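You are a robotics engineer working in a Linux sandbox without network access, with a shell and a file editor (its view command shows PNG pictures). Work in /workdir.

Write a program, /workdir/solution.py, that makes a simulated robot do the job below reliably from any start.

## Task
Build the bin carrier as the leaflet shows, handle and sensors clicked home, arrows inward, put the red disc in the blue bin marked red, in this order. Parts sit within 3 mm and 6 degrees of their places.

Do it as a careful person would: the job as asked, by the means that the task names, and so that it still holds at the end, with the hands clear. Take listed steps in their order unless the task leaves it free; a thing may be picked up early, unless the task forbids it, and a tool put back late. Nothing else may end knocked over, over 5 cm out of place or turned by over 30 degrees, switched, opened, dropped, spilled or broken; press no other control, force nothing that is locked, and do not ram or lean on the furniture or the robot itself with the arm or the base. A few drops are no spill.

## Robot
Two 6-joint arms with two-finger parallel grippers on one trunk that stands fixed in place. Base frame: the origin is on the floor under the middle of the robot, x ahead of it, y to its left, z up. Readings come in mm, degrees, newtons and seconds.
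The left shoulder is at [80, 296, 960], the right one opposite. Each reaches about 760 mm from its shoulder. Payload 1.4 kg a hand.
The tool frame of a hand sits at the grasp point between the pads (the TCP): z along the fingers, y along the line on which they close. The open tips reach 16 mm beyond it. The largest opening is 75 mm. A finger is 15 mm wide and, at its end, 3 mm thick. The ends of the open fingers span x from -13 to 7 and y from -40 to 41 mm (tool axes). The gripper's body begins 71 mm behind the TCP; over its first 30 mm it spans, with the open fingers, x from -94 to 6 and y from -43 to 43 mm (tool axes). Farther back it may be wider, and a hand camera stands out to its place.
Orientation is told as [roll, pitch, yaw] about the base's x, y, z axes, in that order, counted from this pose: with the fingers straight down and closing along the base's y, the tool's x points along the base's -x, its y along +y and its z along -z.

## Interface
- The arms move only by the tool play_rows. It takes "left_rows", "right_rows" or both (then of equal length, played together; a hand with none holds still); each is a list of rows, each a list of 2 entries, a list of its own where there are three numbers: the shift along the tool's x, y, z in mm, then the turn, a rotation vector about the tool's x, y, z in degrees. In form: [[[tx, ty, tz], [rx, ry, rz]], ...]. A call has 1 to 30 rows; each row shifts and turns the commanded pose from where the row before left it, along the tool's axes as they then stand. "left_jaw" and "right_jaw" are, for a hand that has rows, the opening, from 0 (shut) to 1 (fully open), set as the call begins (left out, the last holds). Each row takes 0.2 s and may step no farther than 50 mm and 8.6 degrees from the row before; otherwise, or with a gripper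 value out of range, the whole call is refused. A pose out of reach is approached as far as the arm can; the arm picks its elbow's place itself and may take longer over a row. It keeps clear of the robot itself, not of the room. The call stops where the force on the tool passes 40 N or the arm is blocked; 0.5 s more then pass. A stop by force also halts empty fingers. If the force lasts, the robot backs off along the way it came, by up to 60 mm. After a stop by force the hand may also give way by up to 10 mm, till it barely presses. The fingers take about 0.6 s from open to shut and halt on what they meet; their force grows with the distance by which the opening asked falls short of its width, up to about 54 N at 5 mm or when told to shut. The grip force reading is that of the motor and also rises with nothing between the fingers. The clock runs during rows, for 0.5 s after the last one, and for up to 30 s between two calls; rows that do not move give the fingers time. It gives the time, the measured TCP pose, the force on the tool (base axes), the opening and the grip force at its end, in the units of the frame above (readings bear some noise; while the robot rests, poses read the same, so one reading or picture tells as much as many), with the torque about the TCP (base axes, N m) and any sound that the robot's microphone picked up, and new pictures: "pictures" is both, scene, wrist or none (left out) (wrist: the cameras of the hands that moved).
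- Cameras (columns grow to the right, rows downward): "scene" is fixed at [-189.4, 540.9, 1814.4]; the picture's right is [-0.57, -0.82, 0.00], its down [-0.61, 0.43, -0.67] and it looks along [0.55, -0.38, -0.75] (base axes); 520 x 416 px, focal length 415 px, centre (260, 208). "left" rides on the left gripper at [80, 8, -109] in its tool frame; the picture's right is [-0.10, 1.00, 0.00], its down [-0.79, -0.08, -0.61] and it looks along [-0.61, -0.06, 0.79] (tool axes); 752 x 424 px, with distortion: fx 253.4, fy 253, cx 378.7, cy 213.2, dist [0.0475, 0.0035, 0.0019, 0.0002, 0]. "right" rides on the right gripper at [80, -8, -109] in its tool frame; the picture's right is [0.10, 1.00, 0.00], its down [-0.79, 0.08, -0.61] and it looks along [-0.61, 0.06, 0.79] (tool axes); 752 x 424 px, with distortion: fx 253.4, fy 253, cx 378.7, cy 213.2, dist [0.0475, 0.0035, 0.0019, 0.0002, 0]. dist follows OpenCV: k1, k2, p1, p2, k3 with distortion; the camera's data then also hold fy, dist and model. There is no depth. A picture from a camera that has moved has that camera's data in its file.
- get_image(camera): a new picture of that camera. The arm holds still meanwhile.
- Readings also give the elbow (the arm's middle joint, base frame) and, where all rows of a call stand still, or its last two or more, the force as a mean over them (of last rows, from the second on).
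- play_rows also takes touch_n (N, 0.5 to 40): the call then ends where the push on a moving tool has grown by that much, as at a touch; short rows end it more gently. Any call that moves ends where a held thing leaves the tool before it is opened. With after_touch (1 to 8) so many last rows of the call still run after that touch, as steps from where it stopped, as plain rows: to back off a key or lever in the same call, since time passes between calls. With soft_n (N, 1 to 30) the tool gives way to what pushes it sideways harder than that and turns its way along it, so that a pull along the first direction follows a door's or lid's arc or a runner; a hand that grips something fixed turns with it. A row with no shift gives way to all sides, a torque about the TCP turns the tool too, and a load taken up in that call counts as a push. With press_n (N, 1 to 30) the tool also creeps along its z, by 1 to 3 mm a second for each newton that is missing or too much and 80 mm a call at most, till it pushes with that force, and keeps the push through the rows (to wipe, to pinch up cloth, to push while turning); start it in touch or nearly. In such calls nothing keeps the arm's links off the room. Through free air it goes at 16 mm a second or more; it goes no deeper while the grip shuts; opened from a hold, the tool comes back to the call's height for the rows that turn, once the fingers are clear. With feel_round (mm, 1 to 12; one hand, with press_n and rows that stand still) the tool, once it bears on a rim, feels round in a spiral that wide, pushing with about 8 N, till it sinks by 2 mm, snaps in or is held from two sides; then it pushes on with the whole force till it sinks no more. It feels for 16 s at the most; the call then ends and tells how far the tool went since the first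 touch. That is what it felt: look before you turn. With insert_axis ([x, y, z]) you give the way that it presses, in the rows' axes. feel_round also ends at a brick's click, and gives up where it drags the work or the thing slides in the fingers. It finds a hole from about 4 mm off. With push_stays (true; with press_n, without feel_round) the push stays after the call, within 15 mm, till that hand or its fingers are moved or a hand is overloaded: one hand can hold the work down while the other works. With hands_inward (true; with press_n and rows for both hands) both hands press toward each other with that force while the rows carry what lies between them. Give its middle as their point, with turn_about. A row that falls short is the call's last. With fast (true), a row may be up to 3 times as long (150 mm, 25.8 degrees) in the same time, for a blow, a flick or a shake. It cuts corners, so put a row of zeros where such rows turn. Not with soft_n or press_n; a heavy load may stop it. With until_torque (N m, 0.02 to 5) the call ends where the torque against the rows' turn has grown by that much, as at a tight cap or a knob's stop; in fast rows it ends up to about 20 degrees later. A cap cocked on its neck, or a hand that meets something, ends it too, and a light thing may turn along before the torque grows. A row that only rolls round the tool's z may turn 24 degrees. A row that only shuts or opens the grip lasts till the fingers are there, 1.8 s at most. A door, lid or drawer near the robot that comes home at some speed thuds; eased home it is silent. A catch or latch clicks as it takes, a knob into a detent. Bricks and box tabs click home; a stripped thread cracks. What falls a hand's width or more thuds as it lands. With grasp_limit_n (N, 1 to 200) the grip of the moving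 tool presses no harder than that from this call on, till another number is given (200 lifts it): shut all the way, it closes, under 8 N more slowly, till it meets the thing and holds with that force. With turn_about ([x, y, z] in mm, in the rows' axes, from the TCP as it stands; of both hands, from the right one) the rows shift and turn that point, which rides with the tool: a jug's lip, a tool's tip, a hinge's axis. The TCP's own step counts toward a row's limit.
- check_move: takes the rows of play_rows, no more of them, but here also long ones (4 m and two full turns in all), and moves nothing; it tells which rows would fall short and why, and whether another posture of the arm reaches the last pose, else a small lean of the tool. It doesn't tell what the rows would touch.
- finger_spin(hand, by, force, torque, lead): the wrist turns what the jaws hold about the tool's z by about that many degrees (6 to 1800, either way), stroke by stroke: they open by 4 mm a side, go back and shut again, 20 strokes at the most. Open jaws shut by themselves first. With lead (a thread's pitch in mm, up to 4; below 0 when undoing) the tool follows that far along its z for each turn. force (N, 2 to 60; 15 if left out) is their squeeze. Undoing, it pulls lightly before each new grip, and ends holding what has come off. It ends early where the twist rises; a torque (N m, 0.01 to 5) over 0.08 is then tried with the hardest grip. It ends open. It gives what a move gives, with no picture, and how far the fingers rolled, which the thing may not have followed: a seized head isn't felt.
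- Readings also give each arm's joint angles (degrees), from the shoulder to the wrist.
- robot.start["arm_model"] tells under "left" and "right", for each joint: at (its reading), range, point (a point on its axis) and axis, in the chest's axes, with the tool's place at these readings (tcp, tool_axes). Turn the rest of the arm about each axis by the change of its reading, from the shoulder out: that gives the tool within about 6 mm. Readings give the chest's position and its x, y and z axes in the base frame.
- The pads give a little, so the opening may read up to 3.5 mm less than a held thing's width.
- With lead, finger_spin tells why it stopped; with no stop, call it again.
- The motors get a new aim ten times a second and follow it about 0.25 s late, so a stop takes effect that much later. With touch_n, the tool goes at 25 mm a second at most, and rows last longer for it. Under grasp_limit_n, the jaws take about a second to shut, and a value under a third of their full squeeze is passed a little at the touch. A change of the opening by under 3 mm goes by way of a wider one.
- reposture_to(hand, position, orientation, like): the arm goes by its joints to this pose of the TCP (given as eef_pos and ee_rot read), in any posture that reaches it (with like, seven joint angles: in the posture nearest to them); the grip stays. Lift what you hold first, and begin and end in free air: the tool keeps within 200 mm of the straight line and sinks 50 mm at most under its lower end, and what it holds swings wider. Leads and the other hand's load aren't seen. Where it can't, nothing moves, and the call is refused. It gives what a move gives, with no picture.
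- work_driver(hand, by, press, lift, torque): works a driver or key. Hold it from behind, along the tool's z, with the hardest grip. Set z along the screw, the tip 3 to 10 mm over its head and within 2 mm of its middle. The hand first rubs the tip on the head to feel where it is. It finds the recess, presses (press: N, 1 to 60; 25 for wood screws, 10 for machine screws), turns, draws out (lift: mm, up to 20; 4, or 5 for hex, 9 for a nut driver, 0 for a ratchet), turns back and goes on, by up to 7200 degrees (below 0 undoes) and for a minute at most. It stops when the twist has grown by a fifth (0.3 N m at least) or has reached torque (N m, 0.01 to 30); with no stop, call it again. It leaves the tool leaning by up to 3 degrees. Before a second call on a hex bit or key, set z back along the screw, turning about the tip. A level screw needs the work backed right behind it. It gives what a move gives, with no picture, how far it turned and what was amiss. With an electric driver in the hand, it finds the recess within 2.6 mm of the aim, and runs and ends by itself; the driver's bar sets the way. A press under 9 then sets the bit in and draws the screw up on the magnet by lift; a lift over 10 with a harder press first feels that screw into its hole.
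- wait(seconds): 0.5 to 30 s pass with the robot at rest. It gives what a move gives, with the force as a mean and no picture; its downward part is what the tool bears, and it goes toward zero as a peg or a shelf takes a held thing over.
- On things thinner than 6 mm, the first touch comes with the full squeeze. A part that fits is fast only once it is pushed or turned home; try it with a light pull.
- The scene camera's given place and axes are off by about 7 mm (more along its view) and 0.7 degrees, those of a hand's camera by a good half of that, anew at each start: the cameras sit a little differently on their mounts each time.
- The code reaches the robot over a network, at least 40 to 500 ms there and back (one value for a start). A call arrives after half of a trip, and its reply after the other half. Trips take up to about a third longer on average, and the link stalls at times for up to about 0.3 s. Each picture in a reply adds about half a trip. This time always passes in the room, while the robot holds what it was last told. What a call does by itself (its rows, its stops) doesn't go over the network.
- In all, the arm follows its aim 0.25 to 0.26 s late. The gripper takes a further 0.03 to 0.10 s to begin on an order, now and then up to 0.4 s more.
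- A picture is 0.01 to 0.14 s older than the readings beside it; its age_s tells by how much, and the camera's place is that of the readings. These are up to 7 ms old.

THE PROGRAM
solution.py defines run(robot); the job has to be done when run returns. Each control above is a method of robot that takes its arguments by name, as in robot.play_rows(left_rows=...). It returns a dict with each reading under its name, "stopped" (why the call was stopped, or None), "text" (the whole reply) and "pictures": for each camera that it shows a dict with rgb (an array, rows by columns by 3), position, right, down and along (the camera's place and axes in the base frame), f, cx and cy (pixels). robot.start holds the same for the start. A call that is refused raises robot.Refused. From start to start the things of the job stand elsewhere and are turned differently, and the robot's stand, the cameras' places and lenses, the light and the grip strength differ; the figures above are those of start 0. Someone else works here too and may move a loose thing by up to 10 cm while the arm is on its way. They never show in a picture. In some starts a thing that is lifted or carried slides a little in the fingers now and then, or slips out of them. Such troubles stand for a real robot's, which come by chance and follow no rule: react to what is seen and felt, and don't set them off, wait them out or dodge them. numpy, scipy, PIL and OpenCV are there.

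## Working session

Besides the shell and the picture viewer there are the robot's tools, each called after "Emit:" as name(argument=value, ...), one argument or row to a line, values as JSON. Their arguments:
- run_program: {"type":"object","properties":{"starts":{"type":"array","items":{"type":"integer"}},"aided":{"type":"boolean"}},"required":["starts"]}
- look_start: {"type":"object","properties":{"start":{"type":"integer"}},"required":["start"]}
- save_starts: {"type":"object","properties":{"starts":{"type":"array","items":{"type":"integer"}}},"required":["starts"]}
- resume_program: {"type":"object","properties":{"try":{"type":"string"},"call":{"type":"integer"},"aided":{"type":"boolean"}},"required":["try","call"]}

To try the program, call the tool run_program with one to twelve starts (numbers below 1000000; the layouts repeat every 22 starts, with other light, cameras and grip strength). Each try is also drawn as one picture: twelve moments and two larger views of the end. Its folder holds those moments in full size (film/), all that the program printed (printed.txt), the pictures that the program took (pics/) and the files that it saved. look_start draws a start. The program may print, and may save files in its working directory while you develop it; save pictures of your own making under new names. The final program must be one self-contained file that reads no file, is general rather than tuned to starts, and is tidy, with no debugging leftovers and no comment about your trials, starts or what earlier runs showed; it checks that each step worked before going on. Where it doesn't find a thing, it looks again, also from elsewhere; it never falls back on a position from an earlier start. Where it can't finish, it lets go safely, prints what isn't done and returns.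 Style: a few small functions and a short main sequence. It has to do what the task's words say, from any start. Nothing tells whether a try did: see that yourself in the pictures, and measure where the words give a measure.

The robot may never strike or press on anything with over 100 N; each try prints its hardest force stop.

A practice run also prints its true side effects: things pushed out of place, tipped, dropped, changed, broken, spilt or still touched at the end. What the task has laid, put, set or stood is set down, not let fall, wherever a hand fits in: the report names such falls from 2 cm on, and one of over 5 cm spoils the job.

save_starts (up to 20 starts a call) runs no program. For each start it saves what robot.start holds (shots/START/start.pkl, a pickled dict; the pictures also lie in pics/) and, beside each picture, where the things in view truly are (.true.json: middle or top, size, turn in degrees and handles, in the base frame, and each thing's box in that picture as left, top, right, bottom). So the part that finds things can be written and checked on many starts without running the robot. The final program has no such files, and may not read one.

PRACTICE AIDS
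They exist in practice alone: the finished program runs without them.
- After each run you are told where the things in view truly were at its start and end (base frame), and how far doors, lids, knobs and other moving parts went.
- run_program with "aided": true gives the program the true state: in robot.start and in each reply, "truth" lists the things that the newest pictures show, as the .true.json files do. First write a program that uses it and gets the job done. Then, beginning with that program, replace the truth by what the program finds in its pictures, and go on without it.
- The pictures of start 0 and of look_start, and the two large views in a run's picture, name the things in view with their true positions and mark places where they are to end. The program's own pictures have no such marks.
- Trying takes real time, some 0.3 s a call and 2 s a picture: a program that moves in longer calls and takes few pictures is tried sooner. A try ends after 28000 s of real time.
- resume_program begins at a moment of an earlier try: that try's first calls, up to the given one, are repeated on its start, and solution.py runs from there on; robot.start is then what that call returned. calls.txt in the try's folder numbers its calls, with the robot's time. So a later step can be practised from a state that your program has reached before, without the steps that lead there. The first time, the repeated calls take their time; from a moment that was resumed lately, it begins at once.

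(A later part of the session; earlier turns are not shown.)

```bash
cd /workdir && cat src/80_work*
```

```text
# ---------------------------------------------------------------- choosing grips

Move = collections.namedtuple("Move", "ease arm part grip source place")


def ease(bench, arm, part, grip, pose, turns):
    """How well a hand gets at a part at a pose (below 0: not at all), and that pose turned to suit the hand."""
    best = -np.inf, pose
    for twin in sorted((pose @ frame(yaw=turn) for turn in turns), key=lambda twin: -twin[0, 0]):
        hand = twin @ grip.pose
        score = min(arm.margin(hand), arm.margin(raised(hand, 30)), 12) / 4
        if score > best[0]:
            score = min(score, clearance([hand_body(grip.width + 12).at(hand)], bench.resting(but=part)))
            best = max(best, (score, twin), key=lambda option: option[0])
    return best


def best_move(bench, part, source, place):
    """The easiest way to take a part from a pose to another in one grip."""
    moves = []
    for arm, grip in itertools.product(bench.arms, part.grips):
        (there, start), (here, end) = (ease(bench, arm, part, grip, pose, part.twins) for pose in (source, place))
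        moves.append(Move(min(there, here), arm, part, grip, start, end))
    return max(moves, key=lambda move: move.ease)


def free_spots(bench, part):
    """Poses on the plate at which a part can lie for a while."""
    spots = (bench.plate.pose @ frame(GUIDE_X, y, yaw=yaw) for yaw in (0, 45, -45, 90, -90) for y in (0, -124, 124))
    return (spot for spot in spots if clearance([part.at(spot)], bench.resting(but=part)) > 5)


def plan_shield(bench, shield, seat):
    """The shield's move to its seat; a bin that stands in the fingers' way is first put back in its row."""
    grip = shield.grips[0]
    hand = hand_body(grip.width + shield.opening).at(shield.pose @ grip.pose)
    row = [shield.pose @ frame(-BIN_TO_SHIELD, BIN_PITCH * k) for k in (-1, 0, 1)]
    for part in bench.bins():
        if clearance([hand], [part]) < 3:
            spot = max(row, key=lambda pose: clearance([part.at(pose)], bench.resting(but=part)))
            return best_move(bench, part, part.pose, spot)
    return Move(0, bench.left, shield, grip, shield.pose, seat)


def plan(bench, kind, seat):
    """The next move toward a seat: straight there, or else to a free spot of the plate for a new grip."""
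    parts = bench.all(kind)
    part = parts[0]
    if kind is SHIELD:
        return plan_shield(bench, part, seat)
    on_plate = abs(part.centre()[1] - bench.plate.centre()[1]) < 210
    best = max((best_move(bench, one, one.pose, seat) for one in parts[:1 if on_plate else None]),
               key=lambda move: move.ease)
    for spot in free_spots(bench, part):
        if best.ease < 1:
            first, second = best_move(bench, part, part.pose, spot), best_move(bench, part, spot, seat)
            best = max(best, first._replace(ease=min(first.ease, second.ease) - 1), key=lambda move: move.ease)
    if best.ease < -3:
        raise Trouble("no way to get at the " + kind.name)
    return best


# ---------------------------------------------------------------- taking and letting go

def approach(bench, arm, part, grip):
    """Opens the fingers just above a part, and looks whether it is still there."""
    arm.jaw(grip.width + part.opening)
    bench.travel(arm, arm.reaching(raised(part.pose @ grip.pose, part.hover)))
    bench.look(arm)
    if part.sign and part.doubt is RESTING and not part.is_sure():
        raise Trouble(f"the {part.name} is not where it was")


def check_neighbours(bench, arm):
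    """A part beside the hand that has been moved may now be in the fingers' way."""
    for part in bench.resting():
        is_near = norm((part.centre() - arm.pose[:3, 3])[:2]) < part.radius + 70
        if is_near and part.sign and part.doubt is RESTING and part.is_gone():
            part.doubt = ASKEW
            find_again(bench, part)
            raise Trouble(f"the {part.name} has been moved")


def pinch(arm, part, grip):
    """Goes down to a grip and closes the fingers."""
    arm.settle(arm.reaching(raised(part.pose @ grip.pose, part.hover - 10)), 2.5)
    arm.settle(arm.reaching(part.pose @ grip.pose))
    arm.jaw(0)
    if abs(arm.width - grip.width) > 3 or arm.is_empty():
        raise Trouble(f"the fingers missed the {part.name}")


def pick(bench, arm, part, grip):
    """Grips a part, lifts it and looks how it sits in the fingers."""
    approach(bench, arm, part, grip)
    check_neighbours(bench, arm)
    pinch(arm, part, grip)
    bench.look(arm)
    arm.hold(part, inv(part.pose) @ arm.pose)
    arm.taken = arm.pose
    if part.name == SHIELD.name:
        lift_shield(bench, arm)
    else:
        arm.move(raised(arm.pose, 25), 15)
        bench.look(arm)


def release(arm):
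    """Eases off, opens the fingers and draws them clear."""
    hover, arm.held = (arm.held or Part).hover, None
    arm.move(arm.pose)
    arm.jaw(min(arm.width + 12, 75))
    arm.move(arm.reaching(arm.pose @ frame(z=-1.1 * hover)), 15)


def free_hands(bench):
    """Sets whatever is held down where it was taken from, and lets go."""
    for arm in bench.arms:
        if arm.held and not arm.is_empty():
            bench.travel(arm, arm.reaching(raised(arm.taken, 50)))
            arm.move(arm.taken, 8)
        if arm.held or arm.pose[2, 3] < DECK + 100:
            release(arm)


# ---------------------------------------------------------------- seating parts

PROBES = [(0, 0), (0, 0), (0, 1), (0, -1), (1, 0), (-1, 0), (1, 2), (-1, -2), (-1, 2), (1, -2), (2, 0), (-2, 0)]


def dab(arm, goal, sunk=-np.inf):
    """Sets the held part down lightly, again and again, till it lands right on a pose or sinks below it."""
    part, aim = arm.held, raised(goal, -5)
    for count, gain in enumerate((.7, .6, .5, .4, .4, .4, .4, 0)):
        arm.play([arm.aim_for(raised(aim, 9) @ arm.grip), arm.aim_for(aim @ arm.grip, (0, 0, -1))], 4)
        misses = part.offsets(goal)
        if misses[:, 2].max() < sunk or part.astray(goal) < part.play * (1 + count / 6):
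            break
        aim = nudged(aim, -gain * misses.mean(0) * (1, 1, 0), gain * gap(part.pose, goal)[1])
    return aim


def engage(arm, goal):
    """Lands the held part on its pins or guides at a pose, and presses; tells whether it went in."""
    part, aim = arm.held, dab(arm, goal, -3)
    for force in (15, 25) if part.snaps else [3]:
        arm.move(aim @ arm.grip, 8, (0, 0, -force))
        if "snap" in arm.heard:
            return True
    return not part.snaps and part.offsets(goal)[:, 2].max() < -3.5


def lower(bench, arm, seat):
    """Lets the engaged part down on its seat; tells whether it got there."""
    part = arm.held
    if part.entry > 15:
        arm.settle(raised(seat, part.entry - 12) @ arm.grip)
        bench.look(arm)
        if part.astray(seat) > 5:
            return False
    aim = dab(arm, seat)
    if part.offsets(seat)[:, 2].max() > 2:
        arm.move(aim @ arm.grip, 8, (0, 0, -6))
    return part.offsets(seat)[:, 2].mean() < 3 and part.astray(seat) < 4.5


def insert(bench, arm, seat, look):
    """Brings the held part home on its seat, trying a little to each side if it doesn't go in."""
    part, arm.heard = arm.held, ""
    bench.travel(arm, arm.reaching(raised(seat, part.entry + 40), arm.grip))
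    look(arm)
    for shift in (0.5 + 0.8 * part.play) * np.array(PROBES):
        arm.settle(raised(seat, part.entry + 8) @ arm.grip, 3, 2)
        look(arm)
        if part.snaps and part.offsets(seat)[:, 2].max() < 2:
            return
        if engage(arm, nudged(seat, (*shift, part.entry))) and (part.snaps or lower(bench, arm, seat)):
            return
    raise Trouble(f"the {part.name} does not go in")


def lay(bench, arm, place):
    """Sets the held part down where nothing has to fit."""
    bench.travel(arm, raised(place, arm.held.hover) @ arm.grip)
    bench.look(arm)
    for height, within in [(arm.held.hover / 2, 2.5), (0, 1.8)]:
        arm.settle(raised(place, height) @ arm.grip, within)


def tip_over(bench, arm, grip):
    """Stands the held guide on its edge and lets go, so that it turns by a quarter."""
    poses = (spot @ frame(z=8, roll=roll) for spot in free_spots(bench, arm.held) for roll in (60, -60))
    _, place = max((ease(bench, arm, arm.held, grip, pose, [0]) for pose in poses), key=lambda option: option[0])
    lay(bench, arm, place)
    release(arm)


# ---------------------------------------------------------------- the shield

def squared(grip):
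    """A grip on the shield as the pads force it: flat between them."""
    lean = np.degrees(np.arctan2(-grip[1, 2], -grip[2, 2]))
    return tool(0, grip[1, 3], grip[2, 3], lean, -90)


def lift_shield(bench, arm):
    """Eases the shield's tray within reach, draws the shield out, and turns it round high over the bins."""
    stand = arm.held.pose
    arm.hold(arm.held, squared(arm.grip))
    ways = (way for way in range(35) if arm.margin(nudged(stand, (-way, 0, 14), (0, -1.5, 0)) @ arm.grip) > 0)
    way = next(ways, 35)
    for part in bench.bins():
        part.pose = nudged(part.pose, (-way, 0, 0))
    for height, tries in [(0, 6), (0, 2), (8, 2), (16, 2), (24, 2), (32, 2), (45, 2), (100, 2)]:
        arm.settle(arm.reaching(nudged(stand, (-way, 0, height)), arm.grip), 3, tries)
        bench.look(arm)
    if stand[0, 0] > 0:
        for pose in (raised(arm.held.pose, 80), frame(440, 330, 1070), frame(420, 20, 1070, yaw=180)):
            bench.travel(arm, arm.reaching(pose, arm.grip))


def watch_shield(bench, arm):
    """The holding hand sees the shield edge on, so the other hand looks how it sits in the fingers."""
    shield, watcher, trials = arm.held, bench.other(arm), []
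    watcher.jaw(0)
    bench.travel(watcher, bench.plate.pose @ tool(-20, -120, 170, 45, 25))
    bench.look(arm)
    view = bench.look(watcher)
    for turn, drop in SLIDES:
        for aside in (0, -8, 8, -16, 16):
            pose = nudged(arm.pose @ frame(pitch=turn / 2) @ inv(arm.grip), (0, aside, -drop))
            trials.append(shield.at(pose, (2, 6, 6, 3, .5, .3)))
            fit([view], trials[-1:], bench.resting() + arm.bodies(arm.pose)[:1])
        best = max(trials, key=Body.score)
        if best.support > 0.7:
            break
    if best.support > 0.4:
        arm.hold(shield, squared(inv(best.pose) @ arm.pose))


# ---------------------------------------------------------------- the plate

def slide_plate(bench, holds, goal):
    """Slides the plate to a pose with both hands; `holds` are their poses on it."""
    plate, force = bench.plate, 6.0
    for _ in range(40):
        spots = np.array([[hold[:2, 3], arm.pose[:2, 3]] for arm, hold in holds.items()])
        (own, true), middle = spots[1] - spots[0], spots.mean(0)
        yaw = np.degrees(np.arctan2(*true[::-1]) - np.arctan2(*own[::-1]))
        before, plate.pose = plate.pose, frame(*middle[1], DECK, yaw=yaw) @ frame(*-middle[0])
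        ways = {arm: gap(plate.pose @ hold, goal @ hold)[0] for arm, hold in holds.items()}
        longest = max(map(norm, ways.values()))
        if longest < 6:
            return
        force = np.clip(force + 0.12 * (10 - norm(gap(before, plate.pose)[0])), 3, 18)
        ahead = line(plate.pose, goal, 20)[0]
        play_together({arm: arm.aim_for(ahead @ hold, force * ways[arm] / longest) for arm, hold in holds.items()})


def draw_plate(bench):
    """Draws the plate near by two of its pins, so that both arms reach all over it.

    It is turned a little if the left hand could not otherwise roll far enough to set the shield in.
    From then on, all else is measured against it.
    """
    goal = frame(388, np.clip(bench.plate.pose[1, 3], -20, -8), DECK, yaw=min(bench.left.errors[5] + 3, 0))
    holds = {arm: tool(GUIDE_X - 39, -186 * arm.sign, 20, 18) for arm in bench.arms}
    for attempt in range(4):
        try:
            for arm, hold in holds.items():
                approach(bench, arm, bench.plate, Grip(hold, 6))
                pinch(arm, bench.plate, Grip(hold, 6))
            slide_plate(bench, holds, goal)
            for arm in bench.arms:
                release(arm)
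                bench.look(arm)
            if bench.plate.is_sure() and bench.plate.pose[0, 3] < 408:
                bench.plate.doubt = FIXED
                return
        except Trouble as trouble:
            print("Trying again:", trouble)
        free_hands(bench)
        find_again(bench, bench.plate, attempt)
    raise Trouble("the plate could not be drawn near")


# ---------------------------------------------------------------- the job

def carry(bench, move, seat):
    """Takes a part to its seat, or to a spot on the way there, and lets go."""
    _, arm, part, grip, part.pose, place = move
    bench.park(bench.other(arm))
    pick(bench, arm, part, grip)
    if part.name == GUIDE.name and arm.width < 20.7:
        tip_over(bench, arm, grip)
        raise Trouble("the guide lay on its side")
    if part.entry and np.allclose(place[:3, 3], seat[:3, 3], atol=1):
        insert(bench, arm, place, bench.look if part.sign else functools.partial(watch_shield, bench))
    else:
        lay(bench, arm, place)
    release(arm)
    part.pose, part.doubt = place, RESTING


def is_home(bench, part, seat):
    """Looks whether a part sits on a seat."""
    if norm(gap(part.pose, seat)[0]) > 50:
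        return False
    arm = min(bench.arms, key=lambda arm: norm(gap(arm.pose, seat)[0]))
    bench.park(bench.other(arm))
    bench.travel(arm, arm.reaching(tool(bench.plate.pose[0, 3] - 50, seat[1, 3], DECK + 115, 10)))
    bench.look(arm)
    if not part.is_sure():
        find_again(bench, part)
    gaps = (gap(part.pose, seat @ frame(yaw=turn)) for turn in part.twins)
    return any(norm(shift) < part.slack and norm(turn) < 2 * part.slack for shift, turn in gaps)


def install(bench, kind, seat):
    """Carries a part of a kind to a seat till it is seen to sit there."""
    part, lost = bench.all(kind)[0], False
    for attempt in range(10):
        try:
            if lost:
                free_hands(bench)
                find_again(bench, part, attempt - 1)
            if is_home(bench, part, seat):
                return part.loose or bench.mount(part)
            move = plan(bench, kind, seat)
            part, lost = move.part, False
            carry(bench, move, seat)
        except Trouble as trouble:
            print("Trying again:", trouble)
            lost = True
    raise Trouble(f"the {kind.name} could not be put in its place")


def run(robot):
    bench, steps = Bench(robot), STEPS
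    try:
        take_stock(bench)
        draw_plate(bench)
        for kind, seat in STEPS + BIN_STEPS:
            install(bench, kind, bench.plate.pose @ seat)
            steps = steps[1:]
    except (Trouble, robot.Refused) as trouble:
        print(f"Stopped: {trouble}. Not done:", ", ".join(kind.name for kind, _ in steps) or "the bins' last check")
    with contextlib.suppress(Trouble, robot.Refused):
        free_hands(bench)
        for arm in bench.arms:
            bench.park(arm)
```

```bash
cd /workdir && cat src/10* src/20* src/30* src/35*
```

```text
"""Builds the bin carrier of the leaflet and lays the red disc in the red bin.

Every part is found by fitting its edges in the hand cameras' pictures, and is
steered onto its place by comparing it with the plate in the same picture.
Units: mm, degrees, newtons. Poses are 4 x 4 matrices in the base frame.
"""
import collections
import contextlib
import copy
import functools
import itertools

import cv2
import numpy as np
from scipy.optimize import least_squares
from scipy.spatial import ConvexHull
from scipy.spatial.transform import Rotation

inv, norm = np.linalg.inv, np.linalg.norm


class Trouble(Exception):
    """A step did not work."""


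# ---------------------------------------------------------------- poses

def frame(x=0, y=0, z=0, roll=0, pitch=0, yaw=0):
    pose = np.eye(4)
    pose[:3, :3] = Rotation.from_euler("xyz", [roll, pitch, yaw], degrees=True).as_matrix()
    pose[:3, 3] = x, y, z
    return pose


def tool(x, y, z, lean=0, yaw=0, roll=0):
    """A hand's pose: fingers down, leaning away from the camera by `lean`."""
    return frame(x, y, z, roll, -lean, yaw) @ np.diag([-1.0, 1, -1, 1])


def nudged(pose, shift=(0, 0, 0), turn=(0, 0, 0)):
    """The pose shifted, and turned about its own origin, in base axes."""
    out = pose.copy()
    out[:3, :3] = Rotation.from_rotvec(turn, degrees=True).as_matrix() @ pose[:3, :3]
    out[:3, 3] += shift
    return out


def raised(pose, height):
    return nudged(pose, (0, 0, height))


def gap(start, end):
    """The shift and the turn that nudge one pose into another."""
    turn = Rotation.from_matrix(end[:3, :3] @ start[:3, :3].T).as_rotvec(degrees=True)
    return end[:3, 3] - start[:3, 3], turn


def line(start, end, step):
    """Poses along the straight way to `end`, at most `step` mm and a fifth as many degrees apart."""
    shift, turn = gap(start, end)
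    count = int(max(norm(shift), 5 * norm(turn)) / step) + 1
    return [nudged(start, shift * k / count, turn * k / count) for k in range(1, count + 1)]


def apply(pose, points):
    return np.asarray(points, float) @ pose[:3, :3].T + pose[:3, 3]


def yaw_of(pose):
    return np.degrees(np.arctan2(pose[1, 0], pose[0, 0]))


def tilt_of(pose):
    return np.degrees(np.arccos(np.clip(pose[2, 2], -1, 1)))


def unit(vectors):
    return vectors / (norm(vectors, axis=-1, keepdims=True) + 1e-9)


# ---------------------------------------------------------------- shapes

FIXED = (1e-3,) * 6
GREY = np.ones(3) / 3
COLOURS = {"red": (1, -.5, -.5), "green": (-1, 1, 0), "blue": (-.5, -.5, 1), "yellow": (.5, .5, -1),
           "white": GREY, "black": -GREY, "steel": (0, 0, 0)}


class Solid:
    """A convex piece of one colour, with sample points along its edges."""

    def __init__(self, corners, colour, step=3.0, hides=True, creases=False, on="steel"):
        self.corners = corners = np.array(corners, float)
        self.style, hull = (colour, step, hides, creases, on), ConvexHull(corners)
        self.planes = np.unique(hull.equations.round(5), axis=0) if hides else np.zeros((0, 4))
        self.contrast = np.subtract(COLOURS[colour], COLOURS[on])
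        rows = []
        for face, neighbours in enumerate(hull.neighbors if step else []):
            for k, other in enumerate(neighbours):
                one, two = hull.equations[[face, other], :3]
                a, b = corners[np.delete(hull.simplices[face], k)]
                if face < other and one @ two < 0.9999 and norm(b - a) > 0.5:
                    count = int(np.ceil(norm(b - a) / step))
                    rows += [np.r_[a + (b - a) * (i + .5) / count, unit(b - a), one, two, self.contrast,
                                   creases and one @ two < 0.3] for i in range(count)]
        self.samples = np.array(rows).reshape(-1, 16)

    def at(self, pose):
        return Solid(apply(pose, self.corners), *self.style)


class Body:
    """A shape at a pose; `doubt` is how far off the pose may be (x, y, z, and turns about them)."""

    def __init__(self, name, solids):
        self.name, self.pose, self.doubt = name, None, FIXED
        self.support, self.seen, self.missed = 0.0, 0, 0
        self.shape(solids)

    def shape(self, solids):
        self.solids = solids
        self.samples = np.vstack([solid.samples for solid in solids])
        self.corners = np.vstack([solid.corners for solid in solids])
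        points = np.vstack([np.r_[solid.corners, solid.samples[:, :3]] for solid in solids
                            if np.ptp(solid.corners[:, 2]) > 0.1])
        self.points = points[np.unique(points // 6, axis=0, return_index=True)[1]]
        self.middle = (self.corners.min(0) + self.corners.max(0)) / 2
        self.radius = norm(self.corners - self.middle, axis=1).max()

    def at(self, pose, doubt=FIXED):
        twin = copy.copy(self)
        twin.pose, twin.doubt = pose, doubt
        return twin

    def centre(self):
        return apply(self.pose, self.middle)

    def is_sure(self):
        """Whether the last fit found enough of the edges."""
        return self.seen > 25 and self.support > 0.57 - self.seen / 2500

    def is_gone(self):
        """Whether the last fit missed most of the edges that should show."""
        return not self.is_sure() and self.missed > max(self.seen, 25)

    def score(self):
        return self.seen * self.support

    def bottom(self):
        return apply(self.pose, self.corners)[:, 2].min()

    def distance(self, points):
        """How near some points come, told up to 30 mm; inside the body it is below 0."""
        points = apply(inv(self.pose), points)
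        points = points[(np.abs(points - self.middle) < np.ptp(self.corners, axis=0) / 2 + 30).all(1)]
        hulls = [solid.planes for solid in self.solids if len(solid.planes) and len(points)]
        return min([30.0] + [(points @ planes[:, :3].T + planes[:, 3]).max(1).min() for planes in hulls])


def clearance(movers, obstacles):
    """The least distance between two groups of bodies, told up to 30 mm."""
    least = 30.0
    for one, other in itertools.product(movers, obstacles):
        if norm(one.centre() - other.centre()) < one.radius + other.radius + least:
            least = min(least, *(a.distance(apply(b.pose, b.points)) for a, b in [(one, other), (other, one)]))
    return least


def prism(outline, low, high):
    return [(x, y, z) for x, y in outline for z in (low, high)]


def box(xs, ys, zs):
    return list(itertools.product(xs, ys, zs))


def circle(x, y, radius, count=12):
    angles = np.arange(count) * 2 * np.pi / count
    return np.c_[x + radius * np.cos(angles), y + radius * np.sin(angles)]


def rounded(half_x, half_y, radius, y=0):
    """The outline of a rectangle with round corners."""
    return [(sx * (half_x - radius + radius * np.cos(a)), y + sy * (half_y - radius + radius * np.sin(a)))
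            for sx in (-1, 1) for sy in (-1, 1) for a in np.radians([0, 45, 90])]


def mark(outline, z, colour, on="steel", step=2.0):
    """A flat mark on a level face."""
    return Solid(prism(outline, z, z + 0.05), colour, step, hides=False, on=on)


def stripe(x, y, half_x=8, half_y=30):
    return np.array(list(itertools.product((x - half_x, x + half_x), (y - half_y, y + half_y))))


BENCH, TRAY, DECK = 850.0, 856.0, 862.0
BIN_PITCH, BIN_TO_SHIELD = 137, 117
BAYS = {"red": 124.0, "white": 0.0, "green": -124.0}
GUIDE_X, GUIDE_YS, SENSOR_X, HANDLE_X, SLOT_X = 10.6, (-186.0, -62.0, 62.0, 186.0), -66.4, -90.4, 88.6


def plate_shape():
    solids = [Solid(box((-101, 101), (-199, 199), (-9, 0)), "steel", 8, hides=False, creases=True)]
    solids += [Solid(box((73.3, 77.5), (-170, 170), (0, 6)), "steel", 0)]
    solids += [mark(stripe(18.6, y), 0, colour) for colour, y in BAYS.items()]
    solids += [Solid(box((83, 94), (side * 157.3, side * 177.8), (0, 39)), "black") for side in (-1, 1)]
    pins = [(GUIDE_X + dx, y, 3, 10.5) for y in GUIDE_YS for dx in (-35, 35)]
    pins += [(SENSOR_X, y + dy, 2, 5.7) for y in BAYS.values() for dy in (-9, 9)]
    pins += [(HANDLE_X, y, 3, 8) for y in (-45, 45)]
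    return solids + [Solid(prism(circle(x, y, r), 0, h), "black", 2, hides=False) for x, y, r, h in pins]


@functools.lru_cache
def hand_body(width):
    sections = [(16, -8, -0.4, -0.2, 2.3), (0, -25, 1, 0.4, 4.5), (-20, -48, 2, 2.2, 10.2),
                (-42, -85, 4, 7.5, 20.1), (-72, -94, 4, 8, 26)]
    rings = [[(6, near, z), (6, back, z), (x, far, z), (x, back, z)] for z, x, near, far, back in sections]
    camera, palm = box((60, 118), (-30, 30), (-150, -95)), box((-94, 7), (-44, 44), (-130, -63))
    solids = [Solid(camera, "black", 0), Solid(palm, "black", 0)]
    for side, k in itertools.product((-1, 1), range(4)):
        corners = [(x, side * (y + 0.512 * width), z) for x, y, z in rings[k] + rings[k + 1]]
        solids.append(Solid(corners, "black", 2 if k < 3 else 0))
    return Body("hand", solids)


def guide_shape():
    outline = rounded(55, 11, 4.5)
    holes = [mark(circle(x, 0, 3.3), 20, "black", step=1.8) for x in (-35, 35)]
    return [Solid(prism(outline, 0, 20), "steel", 6), mark(outline, 20, "white", step=3)] + holes


def toppled_guide_shape():
    bar, _, *holes = guide_shape()
    flanks = frame(0, 10, 11, roll=90), frame(0, -10, 11, roll=-90)
    top = mark(stripe(0, 0, 53, 10), 22, "white", step=3)
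    return [bar.at(flanks[0]), top] + [hole.at(flank) for hole in holes for flank in flanks]


def sensor_shape():
    arrow = mark([(6, 0), (-4.8, 5.4), (-4.8, -5.4)], 18, "black", "yellow")
    return [Solid(prism(rounded(7, 15, 2), 0.7, 18), "yellow", 2, creases=True), arrow]


def handle_shape():
    bar = [(x, y, z + 33.7) for x, z in rounded(7.8, 6.3, 2) for y in (-53, 53)]
    return [Solid(bar, "black")] + [Solid(prism(rounded(7.8, 8.8, 2, y), 1, 28), "black") for y in (-45, 45)]


def disc_shape():
    return [Solid(prism(circle(0, 0, 19.6, 32), 0, 5.5), "red")]


def bin_shape(colour):
    profile = [(59, 2), (59, 68), (-50, 68), (-63, 41), (-63, 3)]
    pieces = [box((57, 59), (-45, 45), (2, 78)), box((57, 66.5), (-52.4, 52.4), (72, 78)),
              box((-44, 57.7), (-49.2, 49.2), (0, 1.2)), box((-66.4, -60), (-43.8, 43.8), (3.5, 41)),
              box((-60, -28), (-43, 43), (1, 2.5)) + box([-60], (-43, 43), [20])]
    for side in (-1, 1):
        pieces += [[(x, side * y, z) for x, z in profile for y in (42.5, 44.8)],
                   box((-48.5, 66.5), (side * 44, side * 52.4), (68.5, 77.4)),
                   box((-49, -46), (side * 44, side * 53), [74]) + box((-66, -63), (side * 43, side * 48), [41])]
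    labels = [(prism(stripe(31.8, 0, 6.3), 1.25, 1.3), colour), (box((56.45, 56.5), (-30, 30), (43.3, 58.6)), colour),
              (box((-66.55, -66.5), (-31, 31), (12.6, 28.4)), "white")]
    return [Solid(piece, "blue", 4) for piece in pieces] + [Solid(*label, 3, False, on="blue") for label in labels]


def shield_shape():
    return [Solid([(x, y, z + 50) for y, z in rounded(170, 50, 3) for x in (-1.5, 1.5)], "steel", 4)]




# ---------------------------------------------------------------- the parts and their places

Grip = collections.namedtuple("Grip", "pose width")
Sign = collections.namedtuple("Sign", "colour height patches")


def grips(x, y, z, width, leans, yaws=(0,)):
    return [Grip(frame(yaw=yaw) @ tool(x, y, z, lean), width) for yaw in yaws for lean in leans]


class Part(Body):
    """A thing of the job."""

    sign = None      # the flat patches by which it is spotted from above
    level = TRAY     # the height of what it stands on at first
    twins = (0,)     # the turns about its upright that leave it the same
    grips = ()       # the hand's poses on it, the best first
    opening = 16     # how much wider than the part the fingers open
    hover = 32       # how far above their grip the fingers are clear of it
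    weight = 0
    entry = 0        # how far above its seat it meets its pins, slots or guides
    play = 0.9       # how far off it may land there and still go in
    snaps = False    # whether it has to click home
    slack = 2.2      # how far from its seat it may end
    loose = False    # whether it can still shift on its seat

    def __init__(self, name, solids, **traits):
        super().__init__(name, solids)
        vars(self).update(traits)
        self.base = self.corners[self.corners[:, 2] < 3]

    def offsets(self, pose):
        """How far the corners of the underside are from where they would be at a pose."""
        return apply(self.pose, self.base) - apply(pose, self.base)

    def astray(self, pose):
        """The largest of these offsets sideways."""
        return norm(self.offsets(pose)[:, :2], axis=1).max()


PLATE = Part("plate", plate_shape(), level=DECK,
             sign=Sign("green", 0, [(stripe(18.6, BAYS["green"]), 1), (stripe(18.6, BAYS["red"]), -1)]))
GUIDE = Part("guide", guide_shape(), twins=(0, 180), entry=12, grips=grips(-7, 0, 21, 22, (15, 25, 5, 33)),
             sign=Sign("white", 20, [(stripe(0, 0, 55, 11), 1), (circle(35, 0, 3.5), -2), (circle(-35, 0, 3.5), -2)]))
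TOPPLED_GUIDE = Part("guide", toppled_guide_shape(), twins=(0, 180), entry=12, sign=GUIDE.sign,
                     grips=grips(-5, 0, 27, 20, (10, 20, 30)))
SHIELD = Part("shield", shield_shape(), twins=(0, 180), opening=30, hover=72, weight=2.7, entry=40, play=1.2, slack=2.8,
              loose=True, grips=grips(70, 0, 62, 3, [-15], [-90]))
SENSOR = Part("sensor", sensor_shape(), entry=6, play=0.5, snaps=True,
              grips=grips(-5, 0, 21, 30, (10, 20, 28), (0, 180)) + grips(-5, 0, 21, 14, (10, 25), (90, -90)),
              sign=Sign("yellow", 12, [(stripe(0, 0, 10, 16), 1)]))
HANDLE = Part("handle", handle_shape(), twins=(0, 180), entry=9, play=0.6, snaps=True,
              grips=grips(-8, 0, 39, 16, (20, 10, 30), [90]), sign=Sign("black", 34, [(stripe(0, 0, 10, 54), 1)]))
BINS = {colour: Part(colour + " bin", bin_shape(colour), hover=40, weight=1, entry=20, loose=True,
                     grips=grips(-10, 47.5, 70, 10, (20, 30, 10)) + grips(-10, -47.5, 70, 10, (20, 30, 10)),
                     sign=Sign(colour, 51, [(stripe(56, 0), 1)])) for colour in BAYS}
DISC = Part("disc", disc_shape(), level=888, twins=range(0, 360, 45), hover=50, slack=40, loose=True,
            grips=grips(-3.6, 0, 16, 39, [10]), sign=Sign("red", 4, [(circle(0, 0, 20), 1)]))
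DISC_POST = Part("post", [Solid(prism(circle(0, 0, 14, 24), -32, 0), "steel")])

BIN_STEPS = [(BINS[colour], frame(GUIDE_X, BAYS[colour])) for colour in ("green", "white", "red")]
STEPS = [*((GUIDE, frame(GUIDE_X, y)) for y in GUIDE_YS[::-1]),
         (SHIELD, frame(SLOT_X, yaw=180)),
         *((SENSOR, frame(SENSOR_X, y)) for y in BAYS.values()),
         (HANDLE, frame(HANDLE_X)),
         *BIN_STEPS,
         (DISC, frame(GUIDE_X, BAYS["red"] + 4.5, 14, pitch=-17, yaw=90))]
```

```bash
cd /workdir && cat src/40* src/45* src/50* src/60*
```

```text
# ---------------------------------------------------------------- vision

class View:
    """A hand camera's picture without distortion; `pose` is that of the hand which took it."""

    def __init__(self, picture, pose, mount, hand):
        self.pose, self.mount, self.hand, self.doubt = pose, mount, hand, FIXED
        self.lens = np.array([[picture["f"], 0, picture["cx"]], [0, picture["fy"], picture["cy"]], [0, 0, 1]])
        rgb = picture["rgb"].astype(np.float32)
        size = rgb.shape[1::-1]
        u, v = cv2.initUndistortRectifyMap(self.lens, np.array(picture["dist"], float), None, self.lens,
                                           size, cv2.CV_32FC1)
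        self.rgb = cv2.remap(rgb, u, v, cv2.INTER_CUBIC, borderMode=cv2.BORDER_REPLICATE)
        self.valid = ((u > 2) & (v > 2) & (u < size[0] - 3) & (v < size[1] - 3)).astype(np.float32)
        self.smooth = cv2.GaussianBlur(self.rgb, (0, 0), 0.7)

    def eye(self):
        return self.pose @ self.mount

    def project(self, points):
        local = apply(inv(self.eye()), points)
        return (local / np.maximum(local[..., 2:], 1e-2))[..., :2] @ self.lens[:2, :2] + self.lens[:2, 2]

    def hits(self, points, things):
        """For each solid of (pose, solids) things: how far along the sight lines it begins, and its colour."""
        eye, entries, colours = self.eye()[:3, 3], [], []
        for pose, solids in things:
            start, rays = apply(inv(pose), eye), (points - eye) @ pose[:3, :3]
            for solid in (solid for solid in solids if len(solid.planes)):
                slope = solid.planes[:, :3] @ rays.T + 1e-9
                cross = -(solid.planes[:, :3] @ start + solid.planes[:, 3])[:, None] / slope
                enter, leave = np.where(slope < 0, cross, 0).max(0), np.where(slope > 0, cross, np.inf).min(0)
                entries.append(np.where(enter < leave, enter, np.inf))
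                colours.append(solid.contrast)
        return np.array(entries), np.array(colours)


def lookup(image, pixels):
    pixels = np.clip(pixels, -9, 9999).astype(np.float32)
    return cv2.remap(image, pixels[..., 0], pixels[..., 1], cv2.INTER_LINEAR)


def visible_edges(view, body, others):
    """The edge samples that should show: point on the body, outward normal in the picture, contrast."""
    spot, along, one, two, contrast, crease = np.split(body.samples, [3, 6, 9, 12, 15], axis=1)
    eye = apply(inv(body.pose), view.eye()[:3, 3])
    sight = spot - eye
    front_one, front_two = (sight * one).sum(1) < 0, (sight * two).sum(1) < 0
    rim = front_one != front_two
    outward = unit(np.cross(sight, along))
    outward *= np.sign((outward * (one + two)).sum(1, keepdims=True) + 1e-9)
    beside = spot + outward * norm(sight, axis=1, keepdims=True) * 0.01
    points = apply(body.pose, spot)
    keep = rim | (front_one & front_two & (crease[:, 0] > 0))
    keep &= lookup(view.valid, view.project(points)[None])[0] > 0.99
    keep = np.flatnonzero(keep)
    things = [(other.pose, other.solids) for other in others] + [(view.pose, view.hand)]
    entries, colours = view.hits(apply(body.pose, np.r_[spot[keep], beside[keep]]), things)
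    direct, past = np.split(entries, 2, axis=1)
    alike = unit(colours) @ unit(contrast[keep]).T > 0.99
    hidden = (direct < 0.998) | (rim[keep] & ((past < 0.93) | (alike & (past < np.inf))))
    keep = keep[~hidden.any(0)]
    pixels = view.project(points[keep])
    normal = unit(view.project(apply(body.pose, spot[keep] + along[keep] * 0.1)) - pixels)[:, ::-1] * (1, -1)
    normal *= np.sign((normal * (view.project(apply(body.pose, beside[keep])) - pixels)).sum(1, keepdims=True))
    return spot[keep], normal, contrast[keep] * rim[keep, None]


def seek_edges(view, pixels, normal, contrast, reach):
    """For each sample: the offset along its normal of the likeliest edge, and how clear that is (0 to 1)."""
    steps = np.arange(-reach - 2, reach + 3)
    track = pixels[:, None] + normal[:, None] * steps[:, None]
    side = normal[:, None, ::-1] * (1, -1)
    strip = sum(lookup(view.smooth, track + side * k) for k in (-1, 0, 1)) / 3
    fall = strip[:, :-2] - strip[:, 2:]
    signed = np.einsum("nsc,nc->ns", fall, contrast)
    strength = np.where(contrast.any(1)[:, None], signed, np.abs(fall).mean(2))
    before, here, after = strength[:, :-2], strength[:, 1:-1], strength[:, 2:]
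    clear = np.where((here >= before) & (here > after), np.maximum(here - 2, 0), 0)
    clear /= 8 + 0.08 * strip[:, 2:-2].mean(2)
    best = (np.sqrt(clear) * np.exp(-(steps[2:-2] / (reach + 1)) ** 2)).argmax(1)
    at = np.arange(len(best)), best
    bend = np.minimum(before[at] - 2 * here[at] + after[at], -1e-6)
    return steps[2:-2][best] + np.clip((before[at] - after[at]) / (2 * bend), -.5, .5), np.tanh(clear[at])


def edge_equations(view, body, edges, reach):
    """Weighted linear equations that pull the body's edges onto those of the picture."""
    spot, normal, contrast = edges
    points = apply(body.pose, spot)
    pixels = view.project(points)
    offset, clear = seek_edges(view, pixels, normal, contrast, reach)
    slope = np.stack([((view.project(points + 0.01 * axis) - pixels) * normal).sum(1) * 100
                      for axis in np.eye(3)], axis=1)
    by_body, by_view = (np.c_[slope, np.radians(np.cross(points - thing.pose[:3, 3], slope))]
                        for thing in (body, view))
    return by_body, -by_view, offset, clear


def weakest_share(directions, found):
    """The share of the edges that were found, taken in the direction in which it is least."""
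    directions = unit(directions)
    share = inv(directions.T @ directions + 0.5 * np.eye(2)) @ (directions.T * found) @ directions
    return np.linalg.eigvals(share).real.min()


def fit(views, bodies, others=(), reach=12):
    """Moves views and bodies, within their doubts, till the edges agree; notes each body's support."""
    things = list(views) + list(bodies)
    first = [thing.pose for thing in things]
    stiffness = np.concatenate([thing.doubt for thing in things]) ** -2.0
    pairs = list(itertools.product(range(len(views)), range(len(views), len(things))))
    for count, reach in enumerate([r for r in (24, 24, 18, 12, 12, 8, 6, 4, 3, 2, 2) if r <= reach]):
        if count % 2 == 0:
            edges = [visible_edges(things[i], things[j], list(bodies) + list(others)) for i, j in pairs]
        rows = [np.zeros((0, len(stiffness) + 3))]
        for (i, j), found in zip(pairs, edges):
            if len(found[0]):
                block = np.zeros((len(found[0]), len(stiffness) + 3))
                block[:, 6 * j:6 * j + 6], block[:, 6 * i:6 * i + 6], block[:, -3], block[:, -2] = \
                    edge_equations(things[i], things[j], found, reach)
                block[:, -1] = j
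                rows.append(block)
        rows = np.vstack(rows)
        slopes, offset, clear, owner = rows[:, :-3], rows[:, -3], rows[:, -2], rows[:, -1]
        back = np.concatenate([np.concatenate(gap(thing.pose, pose)) for thing, pose in zip(things, first)])
        left = offset
        for spread in (0.7 * reach, 0.35 * reach, 0.25 * reach):
            weighted = slopes.T * clear / (1 + (left / spread) ** 2) / (0.5 * reach) ** 2
            step = np.linalg.solve(weighted @ slopes + np.diag(stiffness), weighted @ offset + stiffness * back)
            left = offset - slopes @ step
        for thing, change in zip(things, step.reshape(-1, 2, 3)):
            thing.pose = nudged(thing.pose, *change)
    for j, body in enumerate(bodies, len(views)):
        found = ((np.abs(left) < 1.2) & (clear > 0.25))[owner == j]
        body.seen, body.missed = found.sum(), (~found).sum()
        body.support = weakest_share(slopes[owner == j, 6 * j:6 * j + 2], found)


def colour_map(view, colour):
    """How much each pixel has of a colour; the hand and the picture's rim count as plain."""
    light = view.smooth.mean(2) + 20
    amount = np.maximum(view.smooth @ np.float32(COLOURS[colour]) / light - 0.25, 0)
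    if colour in ("white", "black"):
        amount = np.log(light) * sum(COLOURS[colour])
    free = view.valid.copy()
    for solid in view.hand:
        outline = cv2.convexHull(view.project(apply(view.pose, solid.corners)).astype(np.int32))
        cv2.fillConvexPoly(free, outline, 0)
    free = cv2.erode(free, np.ones((7, 7)))
    return ((amount - np.median(amount[free > 0])) * free).astype(np.float32)


def candidates(view, sign, around, span, turns, count):
    """The poses near `around` at which the picture, seen from above, best shows a part's flat sign."""
    colour, height, patches = sign
    amount, cell = colour_map(view, colour), 1.5
    corners = np.vstack([outline for outline, _ in patches])
    low = corners.min(0) - 8
    template = np.zeros(((corners.max(0) + 8 - low) / cell).astype(int)[::-1] + 1, np.float32)
    for outline, value in patches:
        cv2.fillConvexPoly(template, cv2.convexHull(np.int32(np.round((outline - low) / cell))), value)
    template = cv2.GaussianBlur(template - template.mean(), (0, 0), 1)
    size = np.array(template.shape[::-1]) + int(2 * span / cell)
    peaks = []
    for turn in turns:
        pose = around @ frame(yaw=turn)
        plane = inv(view.eye()) @ pose @ frame(*(low - span), height)
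        above = cv2.warpPerspective(amount, view.lens @ (plane[:3, [0, 1, 3]] * (cell, cell, 1)), size,
                                    flags=cv2.WARP_INVERSE_MAP | cv2.INTER_LINEAR)
        match = np.maximum(cv2.matchTemplate(above, template, cv2.TM_CCORR), 0)
        match = np.sqrt(match) * np.maximum(cv2.matchTemplate(above, template, cv2.TM_CCOEFF_NORMED), 0)
        for row, column in np.argwhere((match == cv2.dilate(match, np.ones((9, 9)))) & (match > 0.3 * match.max())):
            peaks.append((match[row, column], pose, column * cell - span, row * cell - span))
    poses = []
    for _, pose, x, y in sorted(peaks, key=lambda peak: -peak[0])[:40 * count]:
        pose = pose @ frame(x, y)
        if all(norm(pose[:3, 3] - other[:3, 3]) > 12 for other in poses):
            poses.append(pose)
    return poses[:count]


# ---------------------------------------------------------------- kinematics

UPPER, FORE, BEND, WRIST, PALM, CRANK = 264.0, 252.2, 13.76, 74.0, 166.0, 44.3
LIMITS = np.array([[-147, 172], [-87, 117], [BEND + 8, 174], [-87.5, 87.5], [3, 177], [-117, 117]])
SPRINGS = np.radians([80, 80, 80, 10, 10, 10]) * 1000


def forward(sign, joints):
    """The tool's pose for six joint angles; sign is 1 for the right arm and -1 for the left."""
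    swing, shoulder, elbow, wrist, wave, roll = joints
    return (frame(60, -300 * sign, 960, yaw=sign * swing) @ frame(20, pitch=shoulder)
            @ frame(z=UPPER, pitch=elbow - BEND) @ frame(z=FORE, pitch=wrist + BEND)
            @ frame(z=WRIST, roll=sign * (wave - 90)) @ frame(z=PALM, yaw=sign * roll) @ frame(CRANK))


def joints_for(sign, pose):
    """The joint angles of a pose; out of reach, the elbow's angle falls below its limit."""
    across, fingers = pose[:3, 0], pose[:3, 2]
    x, y, z = pose[:3, 3] - PALM * fingers - CRANK * across - (60, -300 * sign, 960)
    swing = np.arctan2(y, x)
    out, aside = np.array([np.cos(swing), np.sin(swing), 0]), np.array([-np.sin(swing), np.cos(swing), 0])
    pitch = np.arctan2(fingers @ out, fingers[2]) % (2 * np.pi)
    far, high = np.hypot(x, y) - 20 - WRIST * np.sin(pitch), z - WRIST * np.cos(pitch)
    cosine = (far ** 2 + high ** 2 - UPPER ** 2 - FORE ** 2) / (2 * UPPER * FORE)
    elbow = np.arccos(np.clip(cosine, -1, 1))
    shoulder = np.arctan2(far, high) - np.arctan2(FORE * np.sin(elbow), UPPER + FORE * np.cos(elbow))
    elbow += np.radians(BEND) - max(cosine - 1, 0)
    level = out * np.cos(pitch) - (0, 0, np.sin(pitch))
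    roll = np.arctan2(np.cross(level, across) @ fingers, level @ across)
    wave = np.pi / 2 - sign * np.arcsin(np.clip(fingers @ aside, -1, 1))
    return np.degrees([sign * swing, shoulder, elbow, pitch - shoulder - elbow, wave, sign * roll])


def joint_effects(sign, joints):
    """How the tool shifts and turns for one degree of each joint (a 6 x 6 matrix)."""
    here = forward(sign, joints)
    return np.array([np.concatenate(gap(here, forward(sign, joints + step))) for step in 0.01 * np.eye(6)]).T * 100


# ---------------------------------------------------------------- arms

STILL = [[0, 0, 0], [0, 0, 0]]


class Arm:
    """One arm. `read` and `aim` are poses as the motors know them; `pose` is where the hand truly is."""

    def __init__(self, robot, side):
        self.robot, self.side, self.sign = robot, side, 1 if side == "right" else -1
        self.errors, self.local = np.zeros(9), np.zeros((2, 3))
        self.held, self.grip, self.taken, self.heard = None, None, None, ""
        self.note(robot.start)
        self.aim = self.read
        self.mount = self.find_mount(robot.start["pictures"][side])

    def note(self, reply):
        self.read = frame(*reply[self.side + "_eef_pos"], *reply[self.side + "_ee_rot"]) @ tool(0, 0, 0)
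        self.width = reply[self.side + "_gripper_width"]
        self.heard += "".join(text for text in reply["text"].splitlines() if text.startswith("heard"))
        if reply.get("stopped"):
            self.aim = self.read
        if self.held:
            self.held.pose = self.pose @ inv(self.grip)

    def hold(self, part, grip):
        self.held, self.grip, part.pose = part, grip, self.pose @ inv(grip)

    def is_empty(self):
        return self.width < 1.5

    def find_mount(self, picture):
        """Where the camera truly sits on the hand, from how it sees the fingers."""
        told = np.eye(4)
        told[:3] = np.transpose([picture[key] for key in ("right", "down", "along", "position")])
        told[:3, :3] = Rotation.from_matrix(told[:3, :3]).as_matrix()
        view = View(picture, np.eye(4), inv(self.read) @ told, [])
        hand = hand_body(self.width).at(np.eye(4), (6, 6, 6, .3, .3, .3))
        hand.solids = hand.solids[1:]
        fit([view], [hand], reach=24)
        return inv(hand.pose) @ view.mount

    def corrected(self, read, errors):
        """The true pose for a reading, given six offsets of the joints and a shift."""
        return nudged(forward(self.sign, joints_for(self.sign, read) + errors[:6]), errors[6:])

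    @property
    def pose(self):
        return nudged(self.corrected(self.read, self.errors), *self.local)

    @property
    def limits(self):
        """The joints' ranges in the motors' angles: an offset brings one of the true stops nearer."""
        return LIMITS - 1.5 * np.c_[np.minimum(self.errors[:6], 0), np.maximum(self.errors[:6], 0)]

    def joints(self, pose):
        """The motors' angles that truly bring the hand to a pose."""
        return joints_for(self.sign, nudged(pose, -self.errors[6:] - self.local[0], -self.local[1])) - self.errors[:6]

    def margin(self, pose):
        """By how many degrees the joints stay within their limits at a pose."""
        return ((self.joints(pose)[:, None] - self.limits) * (1, -1)).min()

    def reaching(self, pose, grip=np.eye(4)):
        """The hand's pose for a grip on a thing, with the thing tipped toward the shoulder as far as the reach needs."""
        axis = unit(np.cross(pose[:3, 3] - (60, -300 * self.sign, 0), (0, 0, 1)))
        hands = (nudged(pose, turn=axis * tilt) @ grip for tilt in range(50))
        return next((hand for hand in hands if self.margin(hand) > 0), pose @ grip)

    def bodies(self, pose):
        """The hand, and what it holds, at a pose."""
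        return [hand_body(round(self.width)).at(pose)] + ([self.held.at(pose @ inv(self.grip))] if self.held else [])

    def aim_for(self, pose, push=(0, 0, 0)):
        """The aim that keeps the springy arm at a pose while it bears its load and pushes with a force."""
        joints, wrench = np.clip(self.joints(pose), *self.limits.T), np.r_[push, 0.0, 0, 0]
        if self.held:
            lever = apply(pose @ inv(self.grip), self.held.middle) - pose[:3, 3]
            wrench += self.held.weight * np.r_[0, 0, 1, np.radians(np.cross(lever, (0, 0, 1)))]
        joints += np.degrees(wrench @ joint_effects(self.sign, joints)) / SPRINGS
        return forward(self.sign, np.clip(joints, *self.limits.T))

    def rows_through(self, aims, step):
        rows = []
        for aim in aims:
            for pose in line(self.aim, aim, step):
                rows.append([(self.aim[:3, :3].T @ change).tolist() for change in gap(self.aim, pose)])
                self.aim = pose
        return rows

    def play(self, aims, step=30, **options):
        rows = self.rows_through(aims, step)
        for first in range(0, len(rows), 30):
            reply = self.robot.play_rows(**{self.side + "_rows": rows[first:first + 30]}, **options)
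            self.note(reply)
            if reply["stopped"] and "heard: snap" not in reply["text"]:
                raise Trouble(reply["stopped"])
        return reply

    def move(self, pose, step=30, push=(0, 0, 0)):
        self.play([self.aim_for(pose, push)], step)

    def settle(self, pose, within=1.3, tries=5):
        """Moves to a pose, and makes up for the joints' friction."""
        aim, points = pose, apply(inv(self.grip), self.held.base) if self.held else [(0, 0, 10)]
        for count in range(tries):
            aim = nudged(aim, *np.multiply(gap(self.pose, pose), 0.7 if count else 0))
            self.move(aim, 15)
            misses = (apply(self.pose, points) - apply(pose, points)) * (1, 1, 0.5)
            if norm(misses, axis=1).max() < within * (1 + count / 6):
                break
        return aim

    def jaw(self, width, **options):
        self.play([self.aim] * 2, **{self.side + "_jaw": width / 75}, **options)

    def view(self):
        """A picture from the hand, taken after a moment of rest."""
        picture = self.play([self.aim], pictures="wrist")["pictures"][self.side]
        return View(picture, self.corrected(self.read, self.errors), self.mount, hand_body(self.width).solids[1:])


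def play_together(aims):
    """Moves both arms to their aims at the same time."""
    rows = {arm.side + "_rows": arm.rows_through([aim], 12) for arm, aim in aims.items()}
    count = max(map(len, rows.values()))
    reply = next(iter(aims)).robot.play_rows(**{key: some + [STILL] * (count - len(some)) for key, some in rows.items()})
    for arm in aims:
        arm.note(reply)
    if reply["stopped"]:
        raise Trouble(reply["stopped"])
```

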